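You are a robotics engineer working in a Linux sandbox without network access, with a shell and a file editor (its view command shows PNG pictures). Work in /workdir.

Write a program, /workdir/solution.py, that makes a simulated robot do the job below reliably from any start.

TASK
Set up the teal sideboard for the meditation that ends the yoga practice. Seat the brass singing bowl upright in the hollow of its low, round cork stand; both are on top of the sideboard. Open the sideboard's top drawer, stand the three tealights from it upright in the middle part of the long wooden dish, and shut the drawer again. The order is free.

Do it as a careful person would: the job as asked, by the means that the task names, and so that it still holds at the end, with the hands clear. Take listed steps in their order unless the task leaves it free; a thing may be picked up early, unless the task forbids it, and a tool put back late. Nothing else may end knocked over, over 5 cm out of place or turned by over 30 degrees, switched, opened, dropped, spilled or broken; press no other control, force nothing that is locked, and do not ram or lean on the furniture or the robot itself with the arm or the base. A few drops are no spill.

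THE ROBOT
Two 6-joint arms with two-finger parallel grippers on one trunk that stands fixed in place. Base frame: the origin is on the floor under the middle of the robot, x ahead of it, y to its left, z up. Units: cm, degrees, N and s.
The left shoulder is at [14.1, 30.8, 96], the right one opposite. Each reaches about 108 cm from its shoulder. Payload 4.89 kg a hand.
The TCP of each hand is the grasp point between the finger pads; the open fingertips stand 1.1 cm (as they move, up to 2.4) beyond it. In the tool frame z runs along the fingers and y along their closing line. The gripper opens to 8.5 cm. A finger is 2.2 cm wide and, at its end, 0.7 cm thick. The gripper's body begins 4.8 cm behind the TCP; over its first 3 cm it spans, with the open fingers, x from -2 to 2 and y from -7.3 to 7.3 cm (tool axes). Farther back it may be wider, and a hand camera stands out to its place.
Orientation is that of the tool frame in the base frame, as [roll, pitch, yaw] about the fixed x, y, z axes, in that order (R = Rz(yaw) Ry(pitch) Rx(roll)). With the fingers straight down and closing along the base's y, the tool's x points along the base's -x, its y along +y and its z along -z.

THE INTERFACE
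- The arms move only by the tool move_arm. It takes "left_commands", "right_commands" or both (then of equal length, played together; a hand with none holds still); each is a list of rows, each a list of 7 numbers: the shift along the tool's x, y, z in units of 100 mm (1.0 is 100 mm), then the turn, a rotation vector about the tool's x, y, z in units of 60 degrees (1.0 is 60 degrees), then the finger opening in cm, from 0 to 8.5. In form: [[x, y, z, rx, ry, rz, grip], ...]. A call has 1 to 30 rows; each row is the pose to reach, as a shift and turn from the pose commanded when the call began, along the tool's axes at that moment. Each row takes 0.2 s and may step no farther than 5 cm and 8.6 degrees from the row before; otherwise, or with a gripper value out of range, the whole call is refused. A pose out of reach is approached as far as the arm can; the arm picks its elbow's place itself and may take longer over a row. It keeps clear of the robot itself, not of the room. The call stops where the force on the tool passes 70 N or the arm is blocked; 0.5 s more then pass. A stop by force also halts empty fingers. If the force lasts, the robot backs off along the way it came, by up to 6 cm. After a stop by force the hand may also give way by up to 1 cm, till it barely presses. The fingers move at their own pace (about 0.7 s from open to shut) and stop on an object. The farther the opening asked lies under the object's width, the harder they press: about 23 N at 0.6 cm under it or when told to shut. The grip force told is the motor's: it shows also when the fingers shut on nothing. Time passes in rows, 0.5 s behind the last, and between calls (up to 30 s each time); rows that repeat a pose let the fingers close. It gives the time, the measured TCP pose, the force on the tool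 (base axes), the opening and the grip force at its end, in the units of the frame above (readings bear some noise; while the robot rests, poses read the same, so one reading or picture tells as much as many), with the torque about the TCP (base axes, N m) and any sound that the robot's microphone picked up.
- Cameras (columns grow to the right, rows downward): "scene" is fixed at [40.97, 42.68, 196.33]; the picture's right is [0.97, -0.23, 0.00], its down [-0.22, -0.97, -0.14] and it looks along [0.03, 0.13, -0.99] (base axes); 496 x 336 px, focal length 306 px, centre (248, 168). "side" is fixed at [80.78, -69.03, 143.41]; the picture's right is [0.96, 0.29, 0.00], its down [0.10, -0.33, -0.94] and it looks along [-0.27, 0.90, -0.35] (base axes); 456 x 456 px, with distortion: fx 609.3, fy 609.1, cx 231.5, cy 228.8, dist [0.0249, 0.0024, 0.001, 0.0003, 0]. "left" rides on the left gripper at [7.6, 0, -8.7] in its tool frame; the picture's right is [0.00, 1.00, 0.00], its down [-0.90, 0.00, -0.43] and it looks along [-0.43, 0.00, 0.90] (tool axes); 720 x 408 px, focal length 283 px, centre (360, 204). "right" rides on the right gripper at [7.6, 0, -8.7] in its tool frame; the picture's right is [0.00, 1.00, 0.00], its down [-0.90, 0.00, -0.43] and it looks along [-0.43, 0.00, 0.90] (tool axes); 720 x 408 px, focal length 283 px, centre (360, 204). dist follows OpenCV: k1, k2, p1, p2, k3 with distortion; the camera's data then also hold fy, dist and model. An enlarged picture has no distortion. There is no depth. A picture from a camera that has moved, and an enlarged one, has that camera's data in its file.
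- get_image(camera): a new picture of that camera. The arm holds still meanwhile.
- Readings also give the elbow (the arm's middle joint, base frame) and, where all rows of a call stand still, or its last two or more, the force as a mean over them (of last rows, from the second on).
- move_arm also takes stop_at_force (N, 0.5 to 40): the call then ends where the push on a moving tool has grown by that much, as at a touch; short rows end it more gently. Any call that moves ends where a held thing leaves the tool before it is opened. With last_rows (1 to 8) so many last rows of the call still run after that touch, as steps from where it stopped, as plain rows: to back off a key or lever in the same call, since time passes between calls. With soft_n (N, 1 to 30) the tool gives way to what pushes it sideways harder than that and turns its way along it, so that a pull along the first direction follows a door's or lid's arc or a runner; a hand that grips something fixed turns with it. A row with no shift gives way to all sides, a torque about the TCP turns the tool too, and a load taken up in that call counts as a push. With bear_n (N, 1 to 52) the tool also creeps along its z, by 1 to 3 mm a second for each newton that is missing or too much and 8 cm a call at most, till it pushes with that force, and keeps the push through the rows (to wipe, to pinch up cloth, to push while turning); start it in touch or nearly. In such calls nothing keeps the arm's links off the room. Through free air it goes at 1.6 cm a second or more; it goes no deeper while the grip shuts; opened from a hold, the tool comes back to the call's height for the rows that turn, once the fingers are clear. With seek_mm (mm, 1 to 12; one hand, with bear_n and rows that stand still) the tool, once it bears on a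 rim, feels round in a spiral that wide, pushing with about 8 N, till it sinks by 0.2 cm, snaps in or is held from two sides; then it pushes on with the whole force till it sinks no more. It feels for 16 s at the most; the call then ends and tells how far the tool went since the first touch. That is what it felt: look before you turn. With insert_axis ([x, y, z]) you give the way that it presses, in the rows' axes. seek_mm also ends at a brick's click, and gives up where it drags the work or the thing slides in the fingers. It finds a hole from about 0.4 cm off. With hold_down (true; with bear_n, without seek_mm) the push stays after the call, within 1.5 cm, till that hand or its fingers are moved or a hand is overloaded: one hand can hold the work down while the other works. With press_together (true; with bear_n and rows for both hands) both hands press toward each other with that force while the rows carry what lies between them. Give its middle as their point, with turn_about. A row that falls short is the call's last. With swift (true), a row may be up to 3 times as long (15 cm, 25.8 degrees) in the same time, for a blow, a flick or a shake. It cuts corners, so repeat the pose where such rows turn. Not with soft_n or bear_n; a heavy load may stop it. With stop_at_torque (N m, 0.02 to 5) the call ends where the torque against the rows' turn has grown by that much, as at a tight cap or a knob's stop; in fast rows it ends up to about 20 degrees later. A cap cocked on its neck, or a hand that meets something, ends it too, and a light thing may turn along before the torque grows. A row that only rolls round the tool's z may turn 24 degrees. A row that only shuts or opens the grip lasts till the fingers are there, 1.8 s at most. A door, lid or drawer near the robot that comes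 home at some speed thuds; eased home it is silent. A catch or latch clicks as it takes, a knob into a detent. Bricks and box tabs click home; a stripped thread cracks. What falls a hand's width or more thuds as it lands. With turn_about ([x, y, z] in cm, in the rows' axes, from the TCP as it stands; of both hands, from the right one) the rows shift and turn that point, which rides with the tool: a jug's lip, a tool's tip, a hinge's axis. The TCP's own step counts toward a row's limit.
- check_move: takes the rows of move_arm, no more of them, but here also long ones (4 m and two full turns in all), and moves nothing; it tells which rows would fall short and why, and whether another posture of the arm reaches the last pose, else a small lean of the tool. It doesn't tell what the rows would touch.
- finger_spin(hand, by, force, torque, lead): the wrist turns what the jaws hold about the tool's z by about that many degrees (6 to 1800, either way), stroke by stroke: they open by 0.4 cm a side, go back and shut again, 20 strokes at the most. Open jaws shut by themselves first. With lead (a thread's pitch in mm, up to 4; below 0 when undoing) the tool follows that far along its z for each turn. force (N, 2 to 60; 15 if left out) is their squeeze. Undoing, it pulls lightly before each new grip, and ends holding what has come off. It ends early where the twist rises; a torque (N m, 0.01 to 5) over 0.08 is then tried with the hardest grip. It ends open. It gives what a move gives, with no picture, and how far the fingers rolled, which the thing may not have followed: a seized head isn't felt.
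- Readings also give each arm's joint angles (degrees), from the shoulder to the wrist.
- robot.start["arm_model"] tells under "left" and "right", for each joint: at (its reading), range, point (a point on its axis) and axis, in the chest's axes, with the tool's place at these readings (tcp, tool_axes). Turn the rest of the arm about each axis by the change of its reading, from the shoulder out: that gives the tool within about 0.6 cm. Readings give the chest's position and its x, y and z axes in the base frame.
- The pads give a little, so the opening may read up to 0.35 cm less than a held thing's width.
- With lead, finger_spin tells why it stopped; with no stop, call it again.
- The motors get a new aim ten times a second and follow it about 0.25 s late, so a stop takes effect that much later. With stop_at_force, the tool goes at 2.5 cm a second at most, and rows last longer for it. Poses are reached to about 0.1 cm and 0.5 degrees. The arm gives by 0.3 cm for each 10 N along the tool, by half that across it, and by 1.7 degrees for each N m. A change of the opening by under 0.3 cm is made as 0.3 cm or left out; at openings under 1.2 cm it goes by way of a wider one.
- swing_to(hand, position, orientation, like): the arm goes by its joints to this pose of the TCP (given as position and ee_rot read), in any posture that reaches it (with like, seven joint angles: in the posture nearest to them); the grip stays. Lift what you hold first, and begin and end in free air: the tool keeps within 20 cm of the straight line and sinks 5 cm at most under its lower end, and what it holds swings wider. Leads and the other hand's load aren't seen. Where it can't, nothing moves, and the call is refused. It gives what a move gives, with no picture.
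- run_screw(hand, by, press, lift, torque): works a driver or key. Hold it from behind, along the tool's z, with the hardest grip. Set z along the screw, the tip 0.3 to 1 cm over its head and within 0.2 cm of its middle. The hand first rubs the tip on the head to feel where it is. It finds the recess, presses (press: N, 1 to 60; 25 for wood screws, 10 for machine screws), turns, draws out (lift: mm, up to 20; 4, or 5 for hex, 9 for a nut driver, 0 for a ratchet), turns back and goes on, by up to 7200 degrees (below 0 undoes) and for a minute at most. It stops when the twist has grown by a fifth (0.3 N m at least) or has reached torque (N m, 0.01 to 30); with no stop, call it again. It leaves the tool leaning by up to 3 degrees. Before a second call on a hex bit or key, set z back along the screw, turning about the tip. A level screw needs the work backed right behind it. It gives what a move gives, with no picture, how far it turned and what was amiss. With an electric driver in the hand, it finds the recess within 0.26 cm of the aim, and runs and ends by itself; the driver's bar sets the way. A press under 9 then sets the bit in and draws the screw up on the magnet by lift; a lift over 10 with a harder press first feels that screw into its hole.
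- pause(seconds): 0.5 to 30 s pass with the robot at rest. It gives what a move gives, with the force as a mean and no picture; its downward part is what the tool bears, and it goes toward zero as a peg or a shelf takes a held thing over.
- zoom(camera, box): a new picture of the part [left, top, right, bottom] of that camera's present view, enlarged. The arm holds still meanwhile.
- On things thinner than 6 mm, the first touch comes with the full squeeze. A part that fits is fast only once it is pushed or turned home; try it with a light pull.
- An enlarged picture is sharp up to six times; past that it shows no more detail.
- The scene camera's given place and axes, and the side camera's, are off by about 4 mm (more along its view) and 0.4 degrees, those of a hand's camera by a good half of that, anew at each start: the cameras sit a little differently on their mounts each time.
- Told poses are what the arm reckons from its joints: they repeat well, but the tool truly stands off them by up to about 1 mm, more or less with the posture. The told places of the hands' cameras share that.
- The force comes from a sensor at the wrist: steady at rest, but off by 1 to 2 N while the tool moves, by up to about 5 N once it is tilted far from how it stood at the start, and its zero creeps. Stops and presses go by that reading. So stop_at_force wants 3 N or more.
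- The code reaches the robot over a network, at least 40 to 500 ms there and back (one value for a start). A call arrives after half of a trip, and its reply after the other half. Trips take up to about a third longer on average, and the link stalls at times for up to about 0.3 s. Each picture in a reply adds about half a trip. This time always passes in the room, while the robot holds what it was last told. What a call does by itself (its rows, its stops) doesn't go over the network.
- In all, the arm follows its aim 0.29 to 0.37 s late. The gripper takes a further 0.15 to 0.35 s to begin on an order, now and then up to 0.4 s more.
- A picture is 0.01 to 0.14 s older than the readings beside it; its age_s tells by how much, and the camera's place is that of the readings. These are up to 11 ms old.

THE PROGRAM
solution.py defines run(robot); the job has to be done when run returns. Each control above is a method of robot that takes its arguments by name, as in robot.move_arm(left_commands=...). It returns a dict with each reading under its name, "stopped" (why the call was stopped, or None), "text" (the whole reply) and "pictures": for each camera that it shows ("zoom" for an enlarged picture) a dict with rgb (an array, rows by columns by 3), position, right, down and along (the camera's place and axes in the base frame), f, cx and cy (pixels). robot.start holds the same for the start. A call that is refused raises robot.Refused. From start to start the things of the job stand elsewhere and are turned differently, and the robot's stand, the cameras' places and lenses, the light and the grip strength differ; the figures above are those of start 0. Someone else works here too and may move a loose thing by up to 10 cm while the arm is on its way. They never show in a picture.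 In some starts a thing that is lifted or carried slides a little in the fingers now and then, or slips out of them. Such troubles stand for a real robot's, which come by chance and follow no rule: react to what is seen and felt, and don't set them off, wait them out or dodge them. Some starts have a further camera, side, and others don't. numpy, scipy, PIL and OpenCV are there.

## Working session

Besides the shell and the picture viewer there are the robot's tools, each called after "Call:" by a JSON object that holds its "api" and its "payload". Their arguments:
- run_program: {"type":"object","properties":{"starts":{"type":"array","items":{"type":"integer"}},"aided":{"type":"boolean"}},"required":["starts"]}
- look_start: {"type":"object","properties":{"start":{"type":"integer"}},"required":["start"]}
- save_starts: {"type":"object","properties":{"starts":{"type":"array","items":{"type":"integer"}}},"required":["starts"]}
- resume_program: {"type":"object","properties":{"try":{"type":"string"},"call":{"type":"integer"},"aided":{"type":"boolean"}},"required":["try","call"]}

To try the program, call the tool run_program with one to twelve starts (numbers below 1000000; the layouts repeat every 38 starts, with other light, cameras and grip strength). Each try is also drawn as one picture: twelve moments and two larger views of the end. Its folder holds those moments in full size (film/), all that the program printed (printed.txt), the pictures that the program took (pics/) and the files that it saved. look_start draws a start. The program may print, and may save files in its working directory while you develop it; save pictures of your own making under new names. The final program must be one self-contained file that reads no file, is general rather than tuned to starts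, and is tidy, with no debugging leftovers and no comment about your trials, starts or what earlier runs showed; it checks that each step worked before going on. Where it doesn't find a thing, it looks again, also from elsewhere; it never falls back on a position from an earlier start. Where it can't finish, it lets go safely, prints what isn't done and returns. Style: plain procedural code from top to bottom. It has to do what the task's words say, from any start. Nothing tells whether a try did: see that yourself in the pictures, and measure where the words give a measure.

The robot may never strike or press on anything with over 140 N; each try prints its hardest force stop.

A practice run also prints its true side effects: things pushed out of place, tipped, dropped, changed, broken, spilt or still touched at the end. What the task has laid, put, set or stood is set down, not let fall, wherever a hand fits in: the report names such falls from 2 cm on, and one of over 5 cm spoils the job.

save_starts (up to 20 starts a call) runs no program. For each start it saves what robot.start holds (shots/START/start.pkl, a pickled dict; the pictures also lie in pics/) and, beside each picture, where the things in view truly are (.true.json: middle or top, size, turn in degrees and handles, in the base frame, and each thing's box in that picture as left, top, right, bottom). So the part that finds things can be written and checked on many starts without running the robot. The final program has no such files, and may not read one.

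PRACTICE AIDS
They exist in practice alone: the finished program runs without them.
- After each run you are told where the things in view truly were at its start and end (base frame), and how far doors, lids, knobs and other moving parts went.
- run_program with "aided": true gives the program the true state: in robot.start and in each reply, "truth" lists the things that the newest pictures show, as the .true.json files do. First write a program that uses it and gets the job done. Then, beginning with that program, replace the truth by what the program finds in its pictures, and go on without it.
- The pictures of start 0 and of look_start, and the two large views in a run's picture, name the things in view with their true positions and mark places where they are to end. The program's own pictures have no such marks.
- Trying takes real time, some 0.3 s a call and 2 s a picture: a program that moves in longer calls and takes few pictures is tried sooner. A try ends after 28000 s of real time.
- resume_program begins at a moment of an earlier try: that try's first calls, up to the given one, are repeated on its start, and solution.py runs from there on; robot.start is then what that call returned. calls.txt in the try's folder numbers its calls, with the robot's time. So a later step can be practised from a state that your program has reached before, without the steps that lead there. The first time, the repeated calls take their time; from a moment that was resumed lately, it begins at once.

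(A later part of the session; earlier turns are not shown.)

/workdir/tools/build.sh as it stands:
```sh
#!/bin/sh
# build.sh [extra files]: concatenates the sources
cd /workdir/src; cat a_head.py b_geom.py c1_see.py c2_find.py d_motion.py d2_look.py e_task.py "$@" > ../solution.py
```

Call:
{"api": "run_program", "payload": {"starts": [200,201,202,203,204,205,206,207,208,209]}}

```text
start 200: the program ran to its end; ended at 429 s after 181 calls; force stops 0; side effects: none; picture: runs/032_start200/film.png
truly, at the start (base frame, cm): singing bowl middle [98.6, 26.8, 94.7], turned -81.0 degrees; bowl ring top [98.1, 7.0, 91.3], turned 3.0 degrees; top drawer of the sideboard middle [83.1, -15.0, 78.3], slid to 0.0 (shut 0.0, open 24.0); long dish top [83.2, -4.5, 91.3], turned -90.0 degrees
truly, at the end (base frame, cm): singing bowl middle [96.9, 7.0, 95.7], turned -80.0 degrees; bowl ring top [96.9, 7.0, 91.3], turned 3.0 degrees; top drawer of the sideboard middle [83.1, -15.0, 78.3], slid to -0.0 (shut 0.0, open 24.0); tealight middle [83.1, -10.6, 92.1], turned 74.0 degrees; long dish top [83.2, -4.5, 91.3], turned -90.0 degrees; tealight middle [83.1, 1.3, 92.1], turned 153.0 degrees; tealight middle [83.2, -4.7, 92.1], turned -115.0 degrees
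truly, parts that move: top drawer of the sideboard slides from 0 (shut) to 240 (open) mm: 0 at the start, 0 to 240 on the way, -0 at the end; second drawer of the sideboard slides from 0 (shut) to 240 (open) mm: 0 at the start, 0 to 0 on the way, 0 at the end; middle drawer of the sideboard slides from 0 (shut) to 240 (open) mm: 0 at the start, 0 to 0 on the way, 0 at the end; left glass door of the sideboard turns from 0 (shut) to 105 (open) degrees: 0 at the start, 0 to 0 on the way, 0 at the end; right glass door of the sideboard turns from 0 (shut) to 105 (open) degrees: 0 at the start, 0 to 0 on the way, 0 at the end
Setback: the bowl is not where it was.

start 201: the program ran to its end; ended at 393 s after 154 calls; force stops 0; side effects: none; picture: runs/032_start201/film.png
truly, at the start (base frame, cm): singing bowl middle [80.4, 25.9, 94.7], turned -76.0 degrees; bowl ring top [87.0, -2.4, 91.3], turned -115.0 degrees; top drawer of the sideboard middle [73.1, -15.0, 78.3], slid to 0.0 (shut 0.0, open 24.0); long dish top [73.2, -4.5, 91.3], turned -90.0 degrees; round white shell middle [72.0, -39.8, 99.9], turned -165.0 degrees; candle glass middle [76.2, -29.2, 98.0], turned -90.0 degrees; pale blue candle middle [76.2, -29.2, 96.6], turned -90.0 degrees; lace runner middle [64.8, -17.3, 90.5], its own corners [[60.4, 36.9, 90.6], [59.9, -71.0, 90.6], [68.4, -71.5, 90.6], [68.8, 36.5, 90.6]], 100% lying open; small wooden plinth middle [72.5, -39.2, 93.6], turned -100.0 degrees; sailboat picture in the dark frame middle [88.5, -47.0, 107.8], turned -97.0 degrees; long wooden dish middle [73.2, -4.5, 93.0], turned -90.0 degrees; white conch shell middle [72.7, -60.3, 96.8], turned -145.0 degrees
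truly, at the end (base frame, cm): singing bowl middle [87.2, -2.5, 95.7], turned -71.0 degrees; bowl ring top [87.2, -2.5, 91.3], turned -115.0 degrees; top drawer of the sideboard middle [73.1, -15.0, 78.3], slid to 0.0 (shut 0.0, open 24.0); tealight middle [73.0, -10.5, 92.1], turned 128.0 degrees; long dish top [73.2, -4.5, 91.3], turned -90.0 degrees; tealight middle [73.1, 1.5, 92.1], turned -152.0 degrees; tealight middle [73.1, -4.6, 92.1], turned -35.0 degrees; white conch shell middle [72.7, -60.3, 96.8], turned -145.0 degrees; ink flower tile middle [76.6, 44.5, 98.7], turned -122.0 degrees; round white shell middle [72.0, -39.8, 99.9], turned -165.0 degrees
truly, parts that move: top drawer of the sideboard slides from 0 (shut) to 240 (open) mm: 0 at the start, 0 to 240 on the way, 0 at the end; second drawer of the sideboard slides from 0 (shut) to 240 (open) mm: 0 at the start, 0 to 0 on the way, 0 at the end; middle drawer of the sideboard slides from 0 (shut) to 240 (open) mm: 0 at the start, 0 to 0 on the way, 0 at the end; right glass door of the sideboard turns from 0 (shut) to 105 (open) degrees: 0 at the start, 0 to 0 on the way, 0 at the end; left glass door of the sideboard turns from 0 (shut) to 105 (open) degrees: 0 at the start, 0 to 0 on the way, 0 at the end

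start 202: the program ran to its end; ended at 351 s after 145 calls; force stops 0; side effects: none; picture: runs/032_start202/film.png
truly, at the start (base frame, cm): singing bowl middle [98.8, 22.5, 94.7], turned 17.0 degrees; bowl ring top [96.5, 3.0, 91.3], turned -90.0 degrees; top drawer of the sideboard middle [83.1, -15.0, 78.3], slid to 0.0 (shut 0.0, open 24.0); long dish top [83.2, -4.5, 91.3], turned -90.0 degrees
truly, at the end (base frame, cm): singing bowl middle [96.4, 2.8, 95.7], turned 23.0 degrees; bowl ring top [96.4, 2.8, 91.3], turned -90.0 degrees; top drawer of the sideboard middle [83.1, -15.0, 78.3], slid to -0.0 (shut 0.0, open 24.0); tealight middle [83.0, -10.4, 92.1], turned 38.0 degrees; long dish top [83.2, -4.5, 91.3], turned -90.0 degrees; tealight middle [83.0, -4.5, 92.1], turned 168.0 degrees; tealight middle [83.2, 1.5, 92.1], turned 40.0 degrees
truly, parts that move: top drawer of the sideboard slides from 0 (shut) to 240 (open) mm: 0 at the start, 0 to 240 on the way, -0 at the end; second drawer of the sideboard slides from 0 (shut) to 240 (open) mm: 0 at the start, 0 to 0 on the way, 0 at the end; middle drawer of the sideboard slides from 0 (shut) to 240 (open) mm: 0 at the start, 0 to 0 on the way, 0 at the end; left glass door of the sideboard turns from 0 (shut) to 105 (open) degrees: 0 at the start, 0 to 0 on the way, 0 at the end

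start 203: the program ran to its end; ended at 392 s after 163 calls; force stops 0; side effects: none; picture: runs/032_start203/film.png
truly, at the start (base frame, cm): singing bowl middle [89.0, 20.7, 94.7], turned 165.0 degrees; bowl ring top [89.8, 1.1, 91.3], turned -10.0 degrees; top drawer of the sideboard middle [73.1, -20.0, 78.3], slid to 0.0 (shut 0.0, open 24.0); long dish top [69.7, -6.4, 91.4], turned -86.0 degrees; lace runner middle [64.8, -22.3, 90.5], its own corners [[60.4, 32.0, 90.6], [59.9, -76.0, 90.6], [68.4, -76.5, 90.6], [68.8, 31.5, 90.6]], 100% lying open; round white shell middle [72.0, -44.8, 99.9], turned -165.0 degrees; candle glass middle [76.2, -34.2, 98.0], turned -90.0 degrees; pale blue candle middle [76.2, -34.2, 96.6], turned -90.0 degrees; small wooden plinth middle [72.5, -44.2, 93.6], turned -100.0 degrees; long wooden dish middle [69.7, -6.4, 93.1], turned -86.0 degrees
truly, at the end (base frame, cm): singing bowl middle [87.0, 0.9, 95.7], turned 171.0 degrees; bowl ring top [87.0, 1.0, 91.3], turned -11.0 degrees; top drawer of the sideboard middle [73.1, -20.0, 78.3], slid to 0.0 (shut 0.0, open 24.0); tealight middle [70.1, -12.3, 92.2], turned 24.0 degrees; long dish top [69.9, -6.4, 91.4], turned -87.0 degrees; tealight middle [69.5, -0.4, 92.2], turned 88.0 degrees; tealight middle [69.9, -6.4, 92.2], turned -59.0 degrees; white conch shell middle [72.7, -65.3, 96.8], turned -145.0 degrees; round white shell middle [72.0, -44.8, 99.9], turned -165.0 degrees; carved stopper middle [85.0, 70.0, 102.1], turned -90.0 degrees; sailboat picture in the dark frame middle [88.5, -52.0, 107.8], turned -97.0 degrees
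truly, parts that move: top drawer of the sideboard slides from 0 (shut) to 240 (open) mm: 0 at the start, 0 to 240 on the way, 0 at the end; second drawer of the sideboard slides from 0 (shut) to 240 (open) mm: 0 at the start, 0 to 0 on the way, 0 at the end; middle drawer of the sideboard slides from 0 (shut) to 240 (open) mm: 0 at the start, 0 to 0 on the way, 0 at the end; left glass door of the sideboard turns from 0 (shut) to 105 (open) degrees: 0 at the start, 0 to 0 on the way, 0 at the end; right glass door of the sideboard turns from 0 (shut) to 105 (open) degrees: 0 at the start, 0 to 0 on the way, 0 at the end

start 204: the program ran to its end; ended at 404 s after 171 calls; force stops 0; side effects: none; picture: runs/032_start204/film.png
truly, at the start (base frame, cm): singing bowl middle [84.7, 31.4, 94.7], turned -83.0 degrees; bowl ring top [90.5, 13.2, 91.3], turned -119.0 degrees; top drawer of the sideboard middle [73.1, -10.0, 78.3], slid to 0.0 (shut 0.0, open 24.0); long dish top [73.2, 0.5, 91.3], turned -90.0 degrees; round white shell middle [72.0, -34.8, 99.9], turned -165.0 degrees; candle glass middle [76.2, -24.2, 98.0], turned -90.0 degrees; pale blue candle middle [76.2, -24.2, 96.6], turned -90.0 degrees; lace runner middle [64.8, -12.3, 90.5], its own corners [[60.4, 41.9, 90.6], [59.9, -66.0, 90.6], [68.4, -66.5, 90.6], [68.8, 41.5, 90.6]], 100% lying open; small wooden plinth middle [72.5, -34.2, 93.6], turned -100.0 degrees; sailboat picture in the dark frame middle [88.5, -42.0, 107.8], turned -97.0 degrees; ink flower tile middle [76.6, 49.5, 98.7], turned -122.0 degrees; long wooden dish middle [73.2, 0.5, 93.0], turned -90.0 degrees
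truly, at the end (base frame, cm): singing bowl middle [86.6, 13.1, 95.6], turned -78.0 degrees; bowl ring top [86.6, 13.1, 91.3], turned -119.0 degrees; top drawer of the sideboard middle [73.1, -10.0, 78.3], slid to -0.0 (shut 0.0, open 24.0); tealight middle [73.2, -5.4, 92.1], turned 126.0 degrees; long dish top [73.2, 0.5, 91.3], turned -90.0 degrees; tealight middle [73.0, 6.5, 92.1], turned -11.0 degrees; tealight middle [73.1, 0.6, 92.1], turned -153.0 degrees; white conch shell middle [72.7, -55.3, 96.8], turned -145.0 degrees; ink flower tile middle [76.6, 49.5, 98.7], turned -122.0 degrees; cork lid middle [87.5, 51.0, 126.6], turned -90.0 degrees; carved stopper middle [85.0, 80.0, 102.1], turned -90.0 degrees
truly, parts that move: top drawer of the sideboard slides from 0 (shut) to 240 (open) mm: 0 at the start, 0 to 240 on the way, -0 at the end; second drawer of the sideboard slides from 0 (shut) to 240 (open) mm: 0 at the start, 0 to 0 on the way, 0 at the end; middle drawer of the sideboard slides from 0 (shut) to 240 (open) mm: 0 at the start, 0 to 0 on the way, 0 at the end; left glass door of the sideboard turns from 0 (shut) to 105 (open) degrees: 0 at the start, 0 to 0 on the way, 0 at the end; right glass door of the sideboard turns from 0 (shut) to 105 (open) degrees: 0 at the start, 0 to 0 on the way, 0 at the end

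start 205: the program ran to its end; ended at 362 s after 149 calls; force stops 0; side effects: none; picture: runs/032_start205/film.png
truly, at the start (base frame, cm): singing bowl middle [84.0, 21.0, 94.7], turned -90.0 degrees; bowl ring top [93.1, 2.5, 91.3], turned -27.0 degrees; top drawer of the sideboard middle [78.1, -20.0, 78.3], slid to 0.0 (shut 0.0, open 24.0); long dish top [78.2, -9.5, 91.3], turned -90.0 degrees; round white shell middle [77.0, -44.8, 99.9], turned -165.0 degrees; lace runner middle [69.8, -22.3, 90.5], its own corners [[65.4, 32.0, 90.6], [64.9, -76.0, 90.6], [73.4, -76.5, 90.6], [73.8, 31.5, 90.6]], 100% lying open
truly, at the end (base frame, cm): singing bowl middle [91.7, 2.4, 95.7], turned -86.0 degrees; bowl ring top [91.7, 2.4, 91.3], turned -27.0 degrees; top drawer of the sideboard middle [78.1, -20.0, 78.3], slid to 0.0 (shut 0.0, open 24.0); tealight middle [78.1, -9.5, 92.1], turned 156.0 degrees; long dish top [78.2, -9.5, 91.3], turned -90.0 degrees; tealight middle [78.1, -3.6, 92.1], turned 19.0 degrees; tealight middle [78.1, -15.5, 92.1], turned 65.0 degrees; white conch shell middle [77.7, -65.3, 96.8], turned -145.0 degrees; round white shell middle [77.0, -44.8, 99.9], turned -165.0 degrees
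truly, parts that move: top drawer of the sideboard slides from 0 (shut) to 240 (open) mm: 0 at the start, 0 to 240 on the way, 0 at the end; second drawer of the sideboard slides from 0 (shut) to 240 (open) mm: 0 at the start, 0 to 0 on the way, 0 at the end; middle drawer of the sideboard slides from 0 (shut) to 240 (open) mm: 0 at the start, 0 to 0 on the way, 0 at the end; right glass door of the sideboard turns from 0 (shut) to 105 (open) degrees: 0 at the start, 0 to 0 on the way, 0 at the end; left glass door of the sideboard turns from 0 (shut) to 105 (open) degrees: 0 at the start, 0 to 0 on the way, 0 at the end

start 206: the program ran to its end; ended at 398 s after 166 calls; force stops 0; side effects: none; picture: runs/032_start206/film.png
truly, at the start (base frame, cm): singing bowl middle [86.6, 31.4, 94.7], turned 82.0 degrees; bowl ring top [90.8, 14.2, 91.3], turned -10.0 degrees; top drawer of the sideboard middle [73.1, -10.0, 78.3], slid to 0.0 (shut 0.0, open 24.0); long dish top [73.2, 0.5, 91.3], turned -90.0 degrees; lace runner middle [64.8, -12.3, 90.5], its own corners [[60.4, 41.9, 90.6], [59.9, -66.0, 90.6], [68.4, -66.5, 90.6], [68.8, 41.5, 90.6]], 100% lying open; round white shell middle [72.0, -34.8, 99.9], turned -165.0 degrees; candle glass middle [76.2, -24.2, 98.0], turned -90.0 degrees; pale blue candle middle [76.2, -24.2, 96.6], turned -90.0 degrees; small wooden plinth middle [72.5, -34.2, 93.6], turned -100.0 degrees; long wooden dish middle [73.2, 0.5, 93.0], turned -90.0 degrees; sailboat picture in the dark frame middle [88.5, -42.0, 107.8], turned -97.0 degrees
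truly, at the end (base frame, cm): singing bowl middle [87.1, 14.2, 95.6], turned 85.0 degrees; bowl ring top [87.1, 14.2, 91.3], turned -10.0 degrees; top drawer of the sideboard middle [73.1, -10.0, 78.3], slid to 0.0 (shut 0.0, open 24.0); tealight middle [73.1, 0.7, 92.1], turned 45.0 degrees; long dish top [73.2, 0.5, 91.3], turned -90.0 degrees; tealight middle [73.0, -5.4, 92.1], turned -90.0 degrees; tealight middle [73.0, 6.6, 92.1], turned 136.0 degrees; white conch shell middle [72.7, -55.3, 96.8], turned -145.0 degrees; ink flower tile middle [76.6, 49.5, 98.7], turned -122.0 degrees; cork lid middle [87.5, 51.0, 126.6], turned -90.0 degrees; blue speckled glass ball middle [87.5, 51.0, 133.9], turned -90.0 degrees; carved stopper middle [85.0, 80.0, 102.1], turned -90.0 degrees
truly, parts that move: top drawer of the sideboard slides from 0 (shut) to 240 (open) mm: 0 at the start, 0 to 240 on the way, 0 at the end; second drawer of the sideboard slides from 0 (shut) to 240 (open) mm: 0 at the start, 0 to 0 on the way, 0 at the end; middle drawer of the sideboard slides from 0 (shut) to 240 (open) mm: 0 at the start, 0 to 0 on the way, 0 at the end; left glass door of the sideboard turns from 0 (shut) to 105 (open) degrees: 0 at the start, 0 to 0 on the way, 0 at the end

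start 207: the program ran to its end; ended at 429 s after 165 calls; force stops 0; side effects: none; picture: runs/032_start207/film.png
truly, at the start (base frame, cm): singing bowl middle [87.7, 30.8, 94.7], turned -90.0 degrees; bowl ring top [99.4, 15.4, 91.3], turned -88.0 degrees; top drawer of the sideboard middle [83.1, -10.0, 78.3], slid to 0.0 (shut 0.0, open 24.0); long dish top [83.2, 0.5, 91.3], turned -90.0 degrees; lace runner middle [74.8, -12.3, 90.5], its own corners [[70.4, 42.0, 90.6], [69.9, -66.0, 90.6], [78.4, -66.5, 90.6], [78.8, 41.5, 90.6]], 100% lying open; ink flower tile middle [86.6, 49.5, 98.7], turned -122.0 degrees
truly, at the end (base frame, cm): singing bowl middle [96.8, 15.4, 95.6], turned -85.0 degrees; bowl ring top [96.8, 15.4, 91.3], turned -87.0 degrees; top drawer of the sideboard middle [83.1, -10.0, 78.3], slid to 0.0 (shut 0.0, open 24.0); tealight middle [83.2, -5.5, 92.1], turned 147.0 degrees; long dish top [83.2, 0.5, 91.3], turned -90.0 degrees; tealight middle [83.2, 6.5, 92.1], turned 30.0 degrees; tealight middle [83.3, 0.6, 92.1], turned 180.0 degrees
truly, parts that move: top drawer of the sideboard slides from 0 (shut) to 240 (open) mm: 0 at the start, 0 to 240 on the way, 0 at the end; second drawer of the sideboard slides from 0 (shut) to 240 (open) mm: 0 at the start, 0 to 0 on the way, 0 at the end; middle drawer of the sideboard slides from 0 (shut) to 240 (open) mm: 0 at the start, 0 to 0 on the way, 0 at the end; left glass door of the sideboard turns from 0 (shut) to 105 (open) degrees: 0 at the start, 0 to 0 on the way, 0 at the end; right glass door of the sideboard turns from 0 (shut) to 105 (open) degrees: 0 at the start, 0 to 0 on the way, 0 at the end

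start 208: the program ran to its end; ended at 421 s after 165 calls; force stops 0; side effects: none; picture: runs/032_start208/film.png
truly, at the start (base frame, cm): singing bowl middle [92.4, 24.9, 94.7], turned -174.0 degrees; bowl ring top [98.3, 7.4, 91.3], turned -176.0 degrees; top drawer of the sideboard middle [83.1, -15.0, 78.3], slid to 0.0 (shut 0.0, open 24.0); long dish top [85.0, -7.6, 91.4], turned -1.0 degrees; round white shell middle [82.0, -39.8, 99.9], turned -165.0 degrees; small wooden plinth middle [82.5, -39.2, 93.6], turned -100.0 degrees; candle glass middle [86.2, -29.2, 98.0], turned -90.0 degrees; pale blue candle middle [86.2, -29.2, 96.6], turned -90.0 degrees; lace runner middle [74.8, -17.3, 90.5], its own corners [[70.4, 36.9, 90.6], [69.9, -71.0, 90.6], [78.4, -71.5, 90.6], [78.8, 36.5, 90.6]], 100% lying open; sailboat picture in the dark frame middle [98.5, -47.0, 107.8], turned -97.0 degrees; white conch shell middle [82.7, -60.3, 96.8], turned -145.0 degrees; long wooden dish middle [85.0, -7.6, 93.1], turned -1.0 degrees
truly, at the end (base frame, cm): singing bowl middle [96.7, 7.6, 95.6], turned -172.0 degrees; bowl ring top [96.7, 7.6, 91.3], turned -176.0 degrees; top drawer of the sideboard middle [83.1, -15.0, 78.3], slid to 0.0 (shut 0.0, open 24.0); tealight middle [79.1, -7.6, 92.2], turned 22.0 degrees; long dish top [85.0, -7.6, 91.3], turned -1.0 degrees; tealight middle [91.0, -7.9, 92.2], turned -134.0 degrees; tealight middle [85.0, -7.7, 92.2], turned -83.0 degrees
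truly, parts that move: top drawer of the sideboard slides from 0 (shut) to 240 (open) mm: 0 at the start, 0 to 240 on the way, 0 at the end; second drawer of the sideboard slides from 0 (shut) to 240 (open) mm: 0 at the start, 0 to 0 on the way, 0 at the end; middle drawer of the sideboard slides from 0 (shut) to 240 (open) mm: 0 at the start, 0 to 0 on the way, 0 at the end; left glass door of the sideboard turns from 0 (shut) to 105 (open) degrees: 0 at the start, 0 to 0 on the way, 0 at the end; right glass door of the sideboard turns from 0 (shut) to 105 (open) degrees: 0 at the start, 0 to 0 on the way, 0 at the end

start 209: the program ran to its end; ended at 411 s after 162 calls; force stops 0; side effects: none; picture: runs/032_start209/film.png
truly, at the start (base frame, cm): singing bowl middle [92.0, 29.3, 94.7], turned -6.0 degrees; bowl ring top [96.4, 5.8, 91.3], turned -137.0 degrees; top drawer of the sideboard middle [78.1, -10.0, 78.3], slid to 0.0 (shut 0.0, open 24.0); long dish top [78.2, 0.5, 91.3], turned -90.0 degrees; ink flower tile middle [81.6, 49.5, 98.7], turned -122.0 degrees; lace runner middle [69.8, -12.3, 90.5], its own corners [[65.4, 41.9, 90.6], [64.9, -66.0, 90.6], [73.4, -66.5, 90.6], [73.8, 41.5, 90.6]], 100% lying open; cork lid middle [92.5, 51.0, 126.6], turned -90.0 degrees; long wooden dish middle [78.2, 0.5, 93.0], turned -90.0 degrees; tall glass jar middle [92.5, 51.0, 107.7], turned -90.0 degrees; blue speckled glass ball middle [92.5, 51.0, 133.9], turned -90.0 degrees; round white shell middle [77.0, -34.8, 99.9], turned -165.0 degrees
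truly, at the end (base frame, cm): singing bowl middle [92.2, 5.8, 95.6], turned 1.0 degrees; bowl ring top [92.2, 5.8, 91.3], turned -137.0 degrees; top drawer of the sideboard middle [78.1, -10.0, 78.3], slid to 0.0 (shut 0.0, open 24.0); tealight middle [78.1, 6.5, 92.1], turned 44.0 degrees; long dish top [78.2, 0.5, 91.3], turned -90.0 degrees; tealight middle [78.1, 0.5, 92.1], turned 63.0 degrees; tealight middle [78.0, -5.4, 92.1], turned 61.0 degrees; white conch shell middle [77.7, -55.3, 96.8], turned -145.0 degrees; ink flower tile middle [81.6, 49.5, 98.7], turned -122.0 degrees
truly, parts that move: top drawer of the sideboard slides from 0 (shut) to 240 (open) mm: 0 at the start, 0 to 240 on the way, 0 at the end; second drawer of the sideboard slides from 0 (shut) to 240 (open) mm: 0 at the start, 0 to 0 on the way, 0 at the end; middle drawer of the sideboard slides from 0 (shut) to 240 (open) mm: 0 at the start, 0 to 0 on the way, 0 at the end; left glass door of the sideboard turns from 0 (shut) to 105 (open) degrees: 0 at the start, 0 to 0 on the way, 0 at the end; right glass door of the sideboard turns from 0 (shut) to 105 (open) degrees: 0 at the start, 0 to 0 on the way, 0 at the end
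```

```bash
cd /workdir && mkdir -p keep && cp solution.py keep/solution_v1.py && cp -r src keep/src_v1
```

```text
(no output)
```

View /workdir/runs/032_start209/film.png

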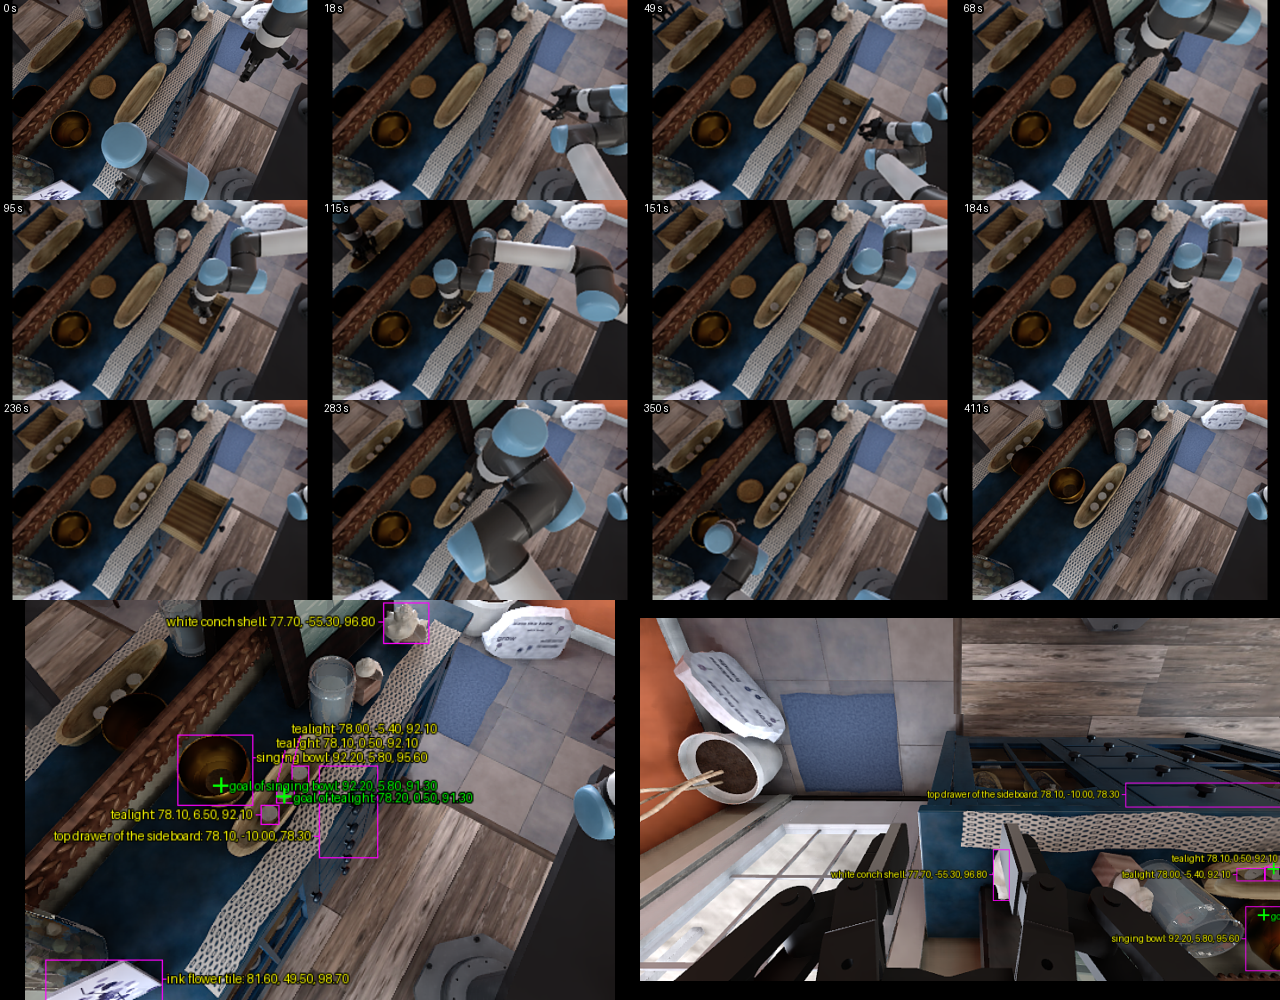

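```bash
cd /workdir && tools/build.sh x_log.py
```

```text
(no output)
```

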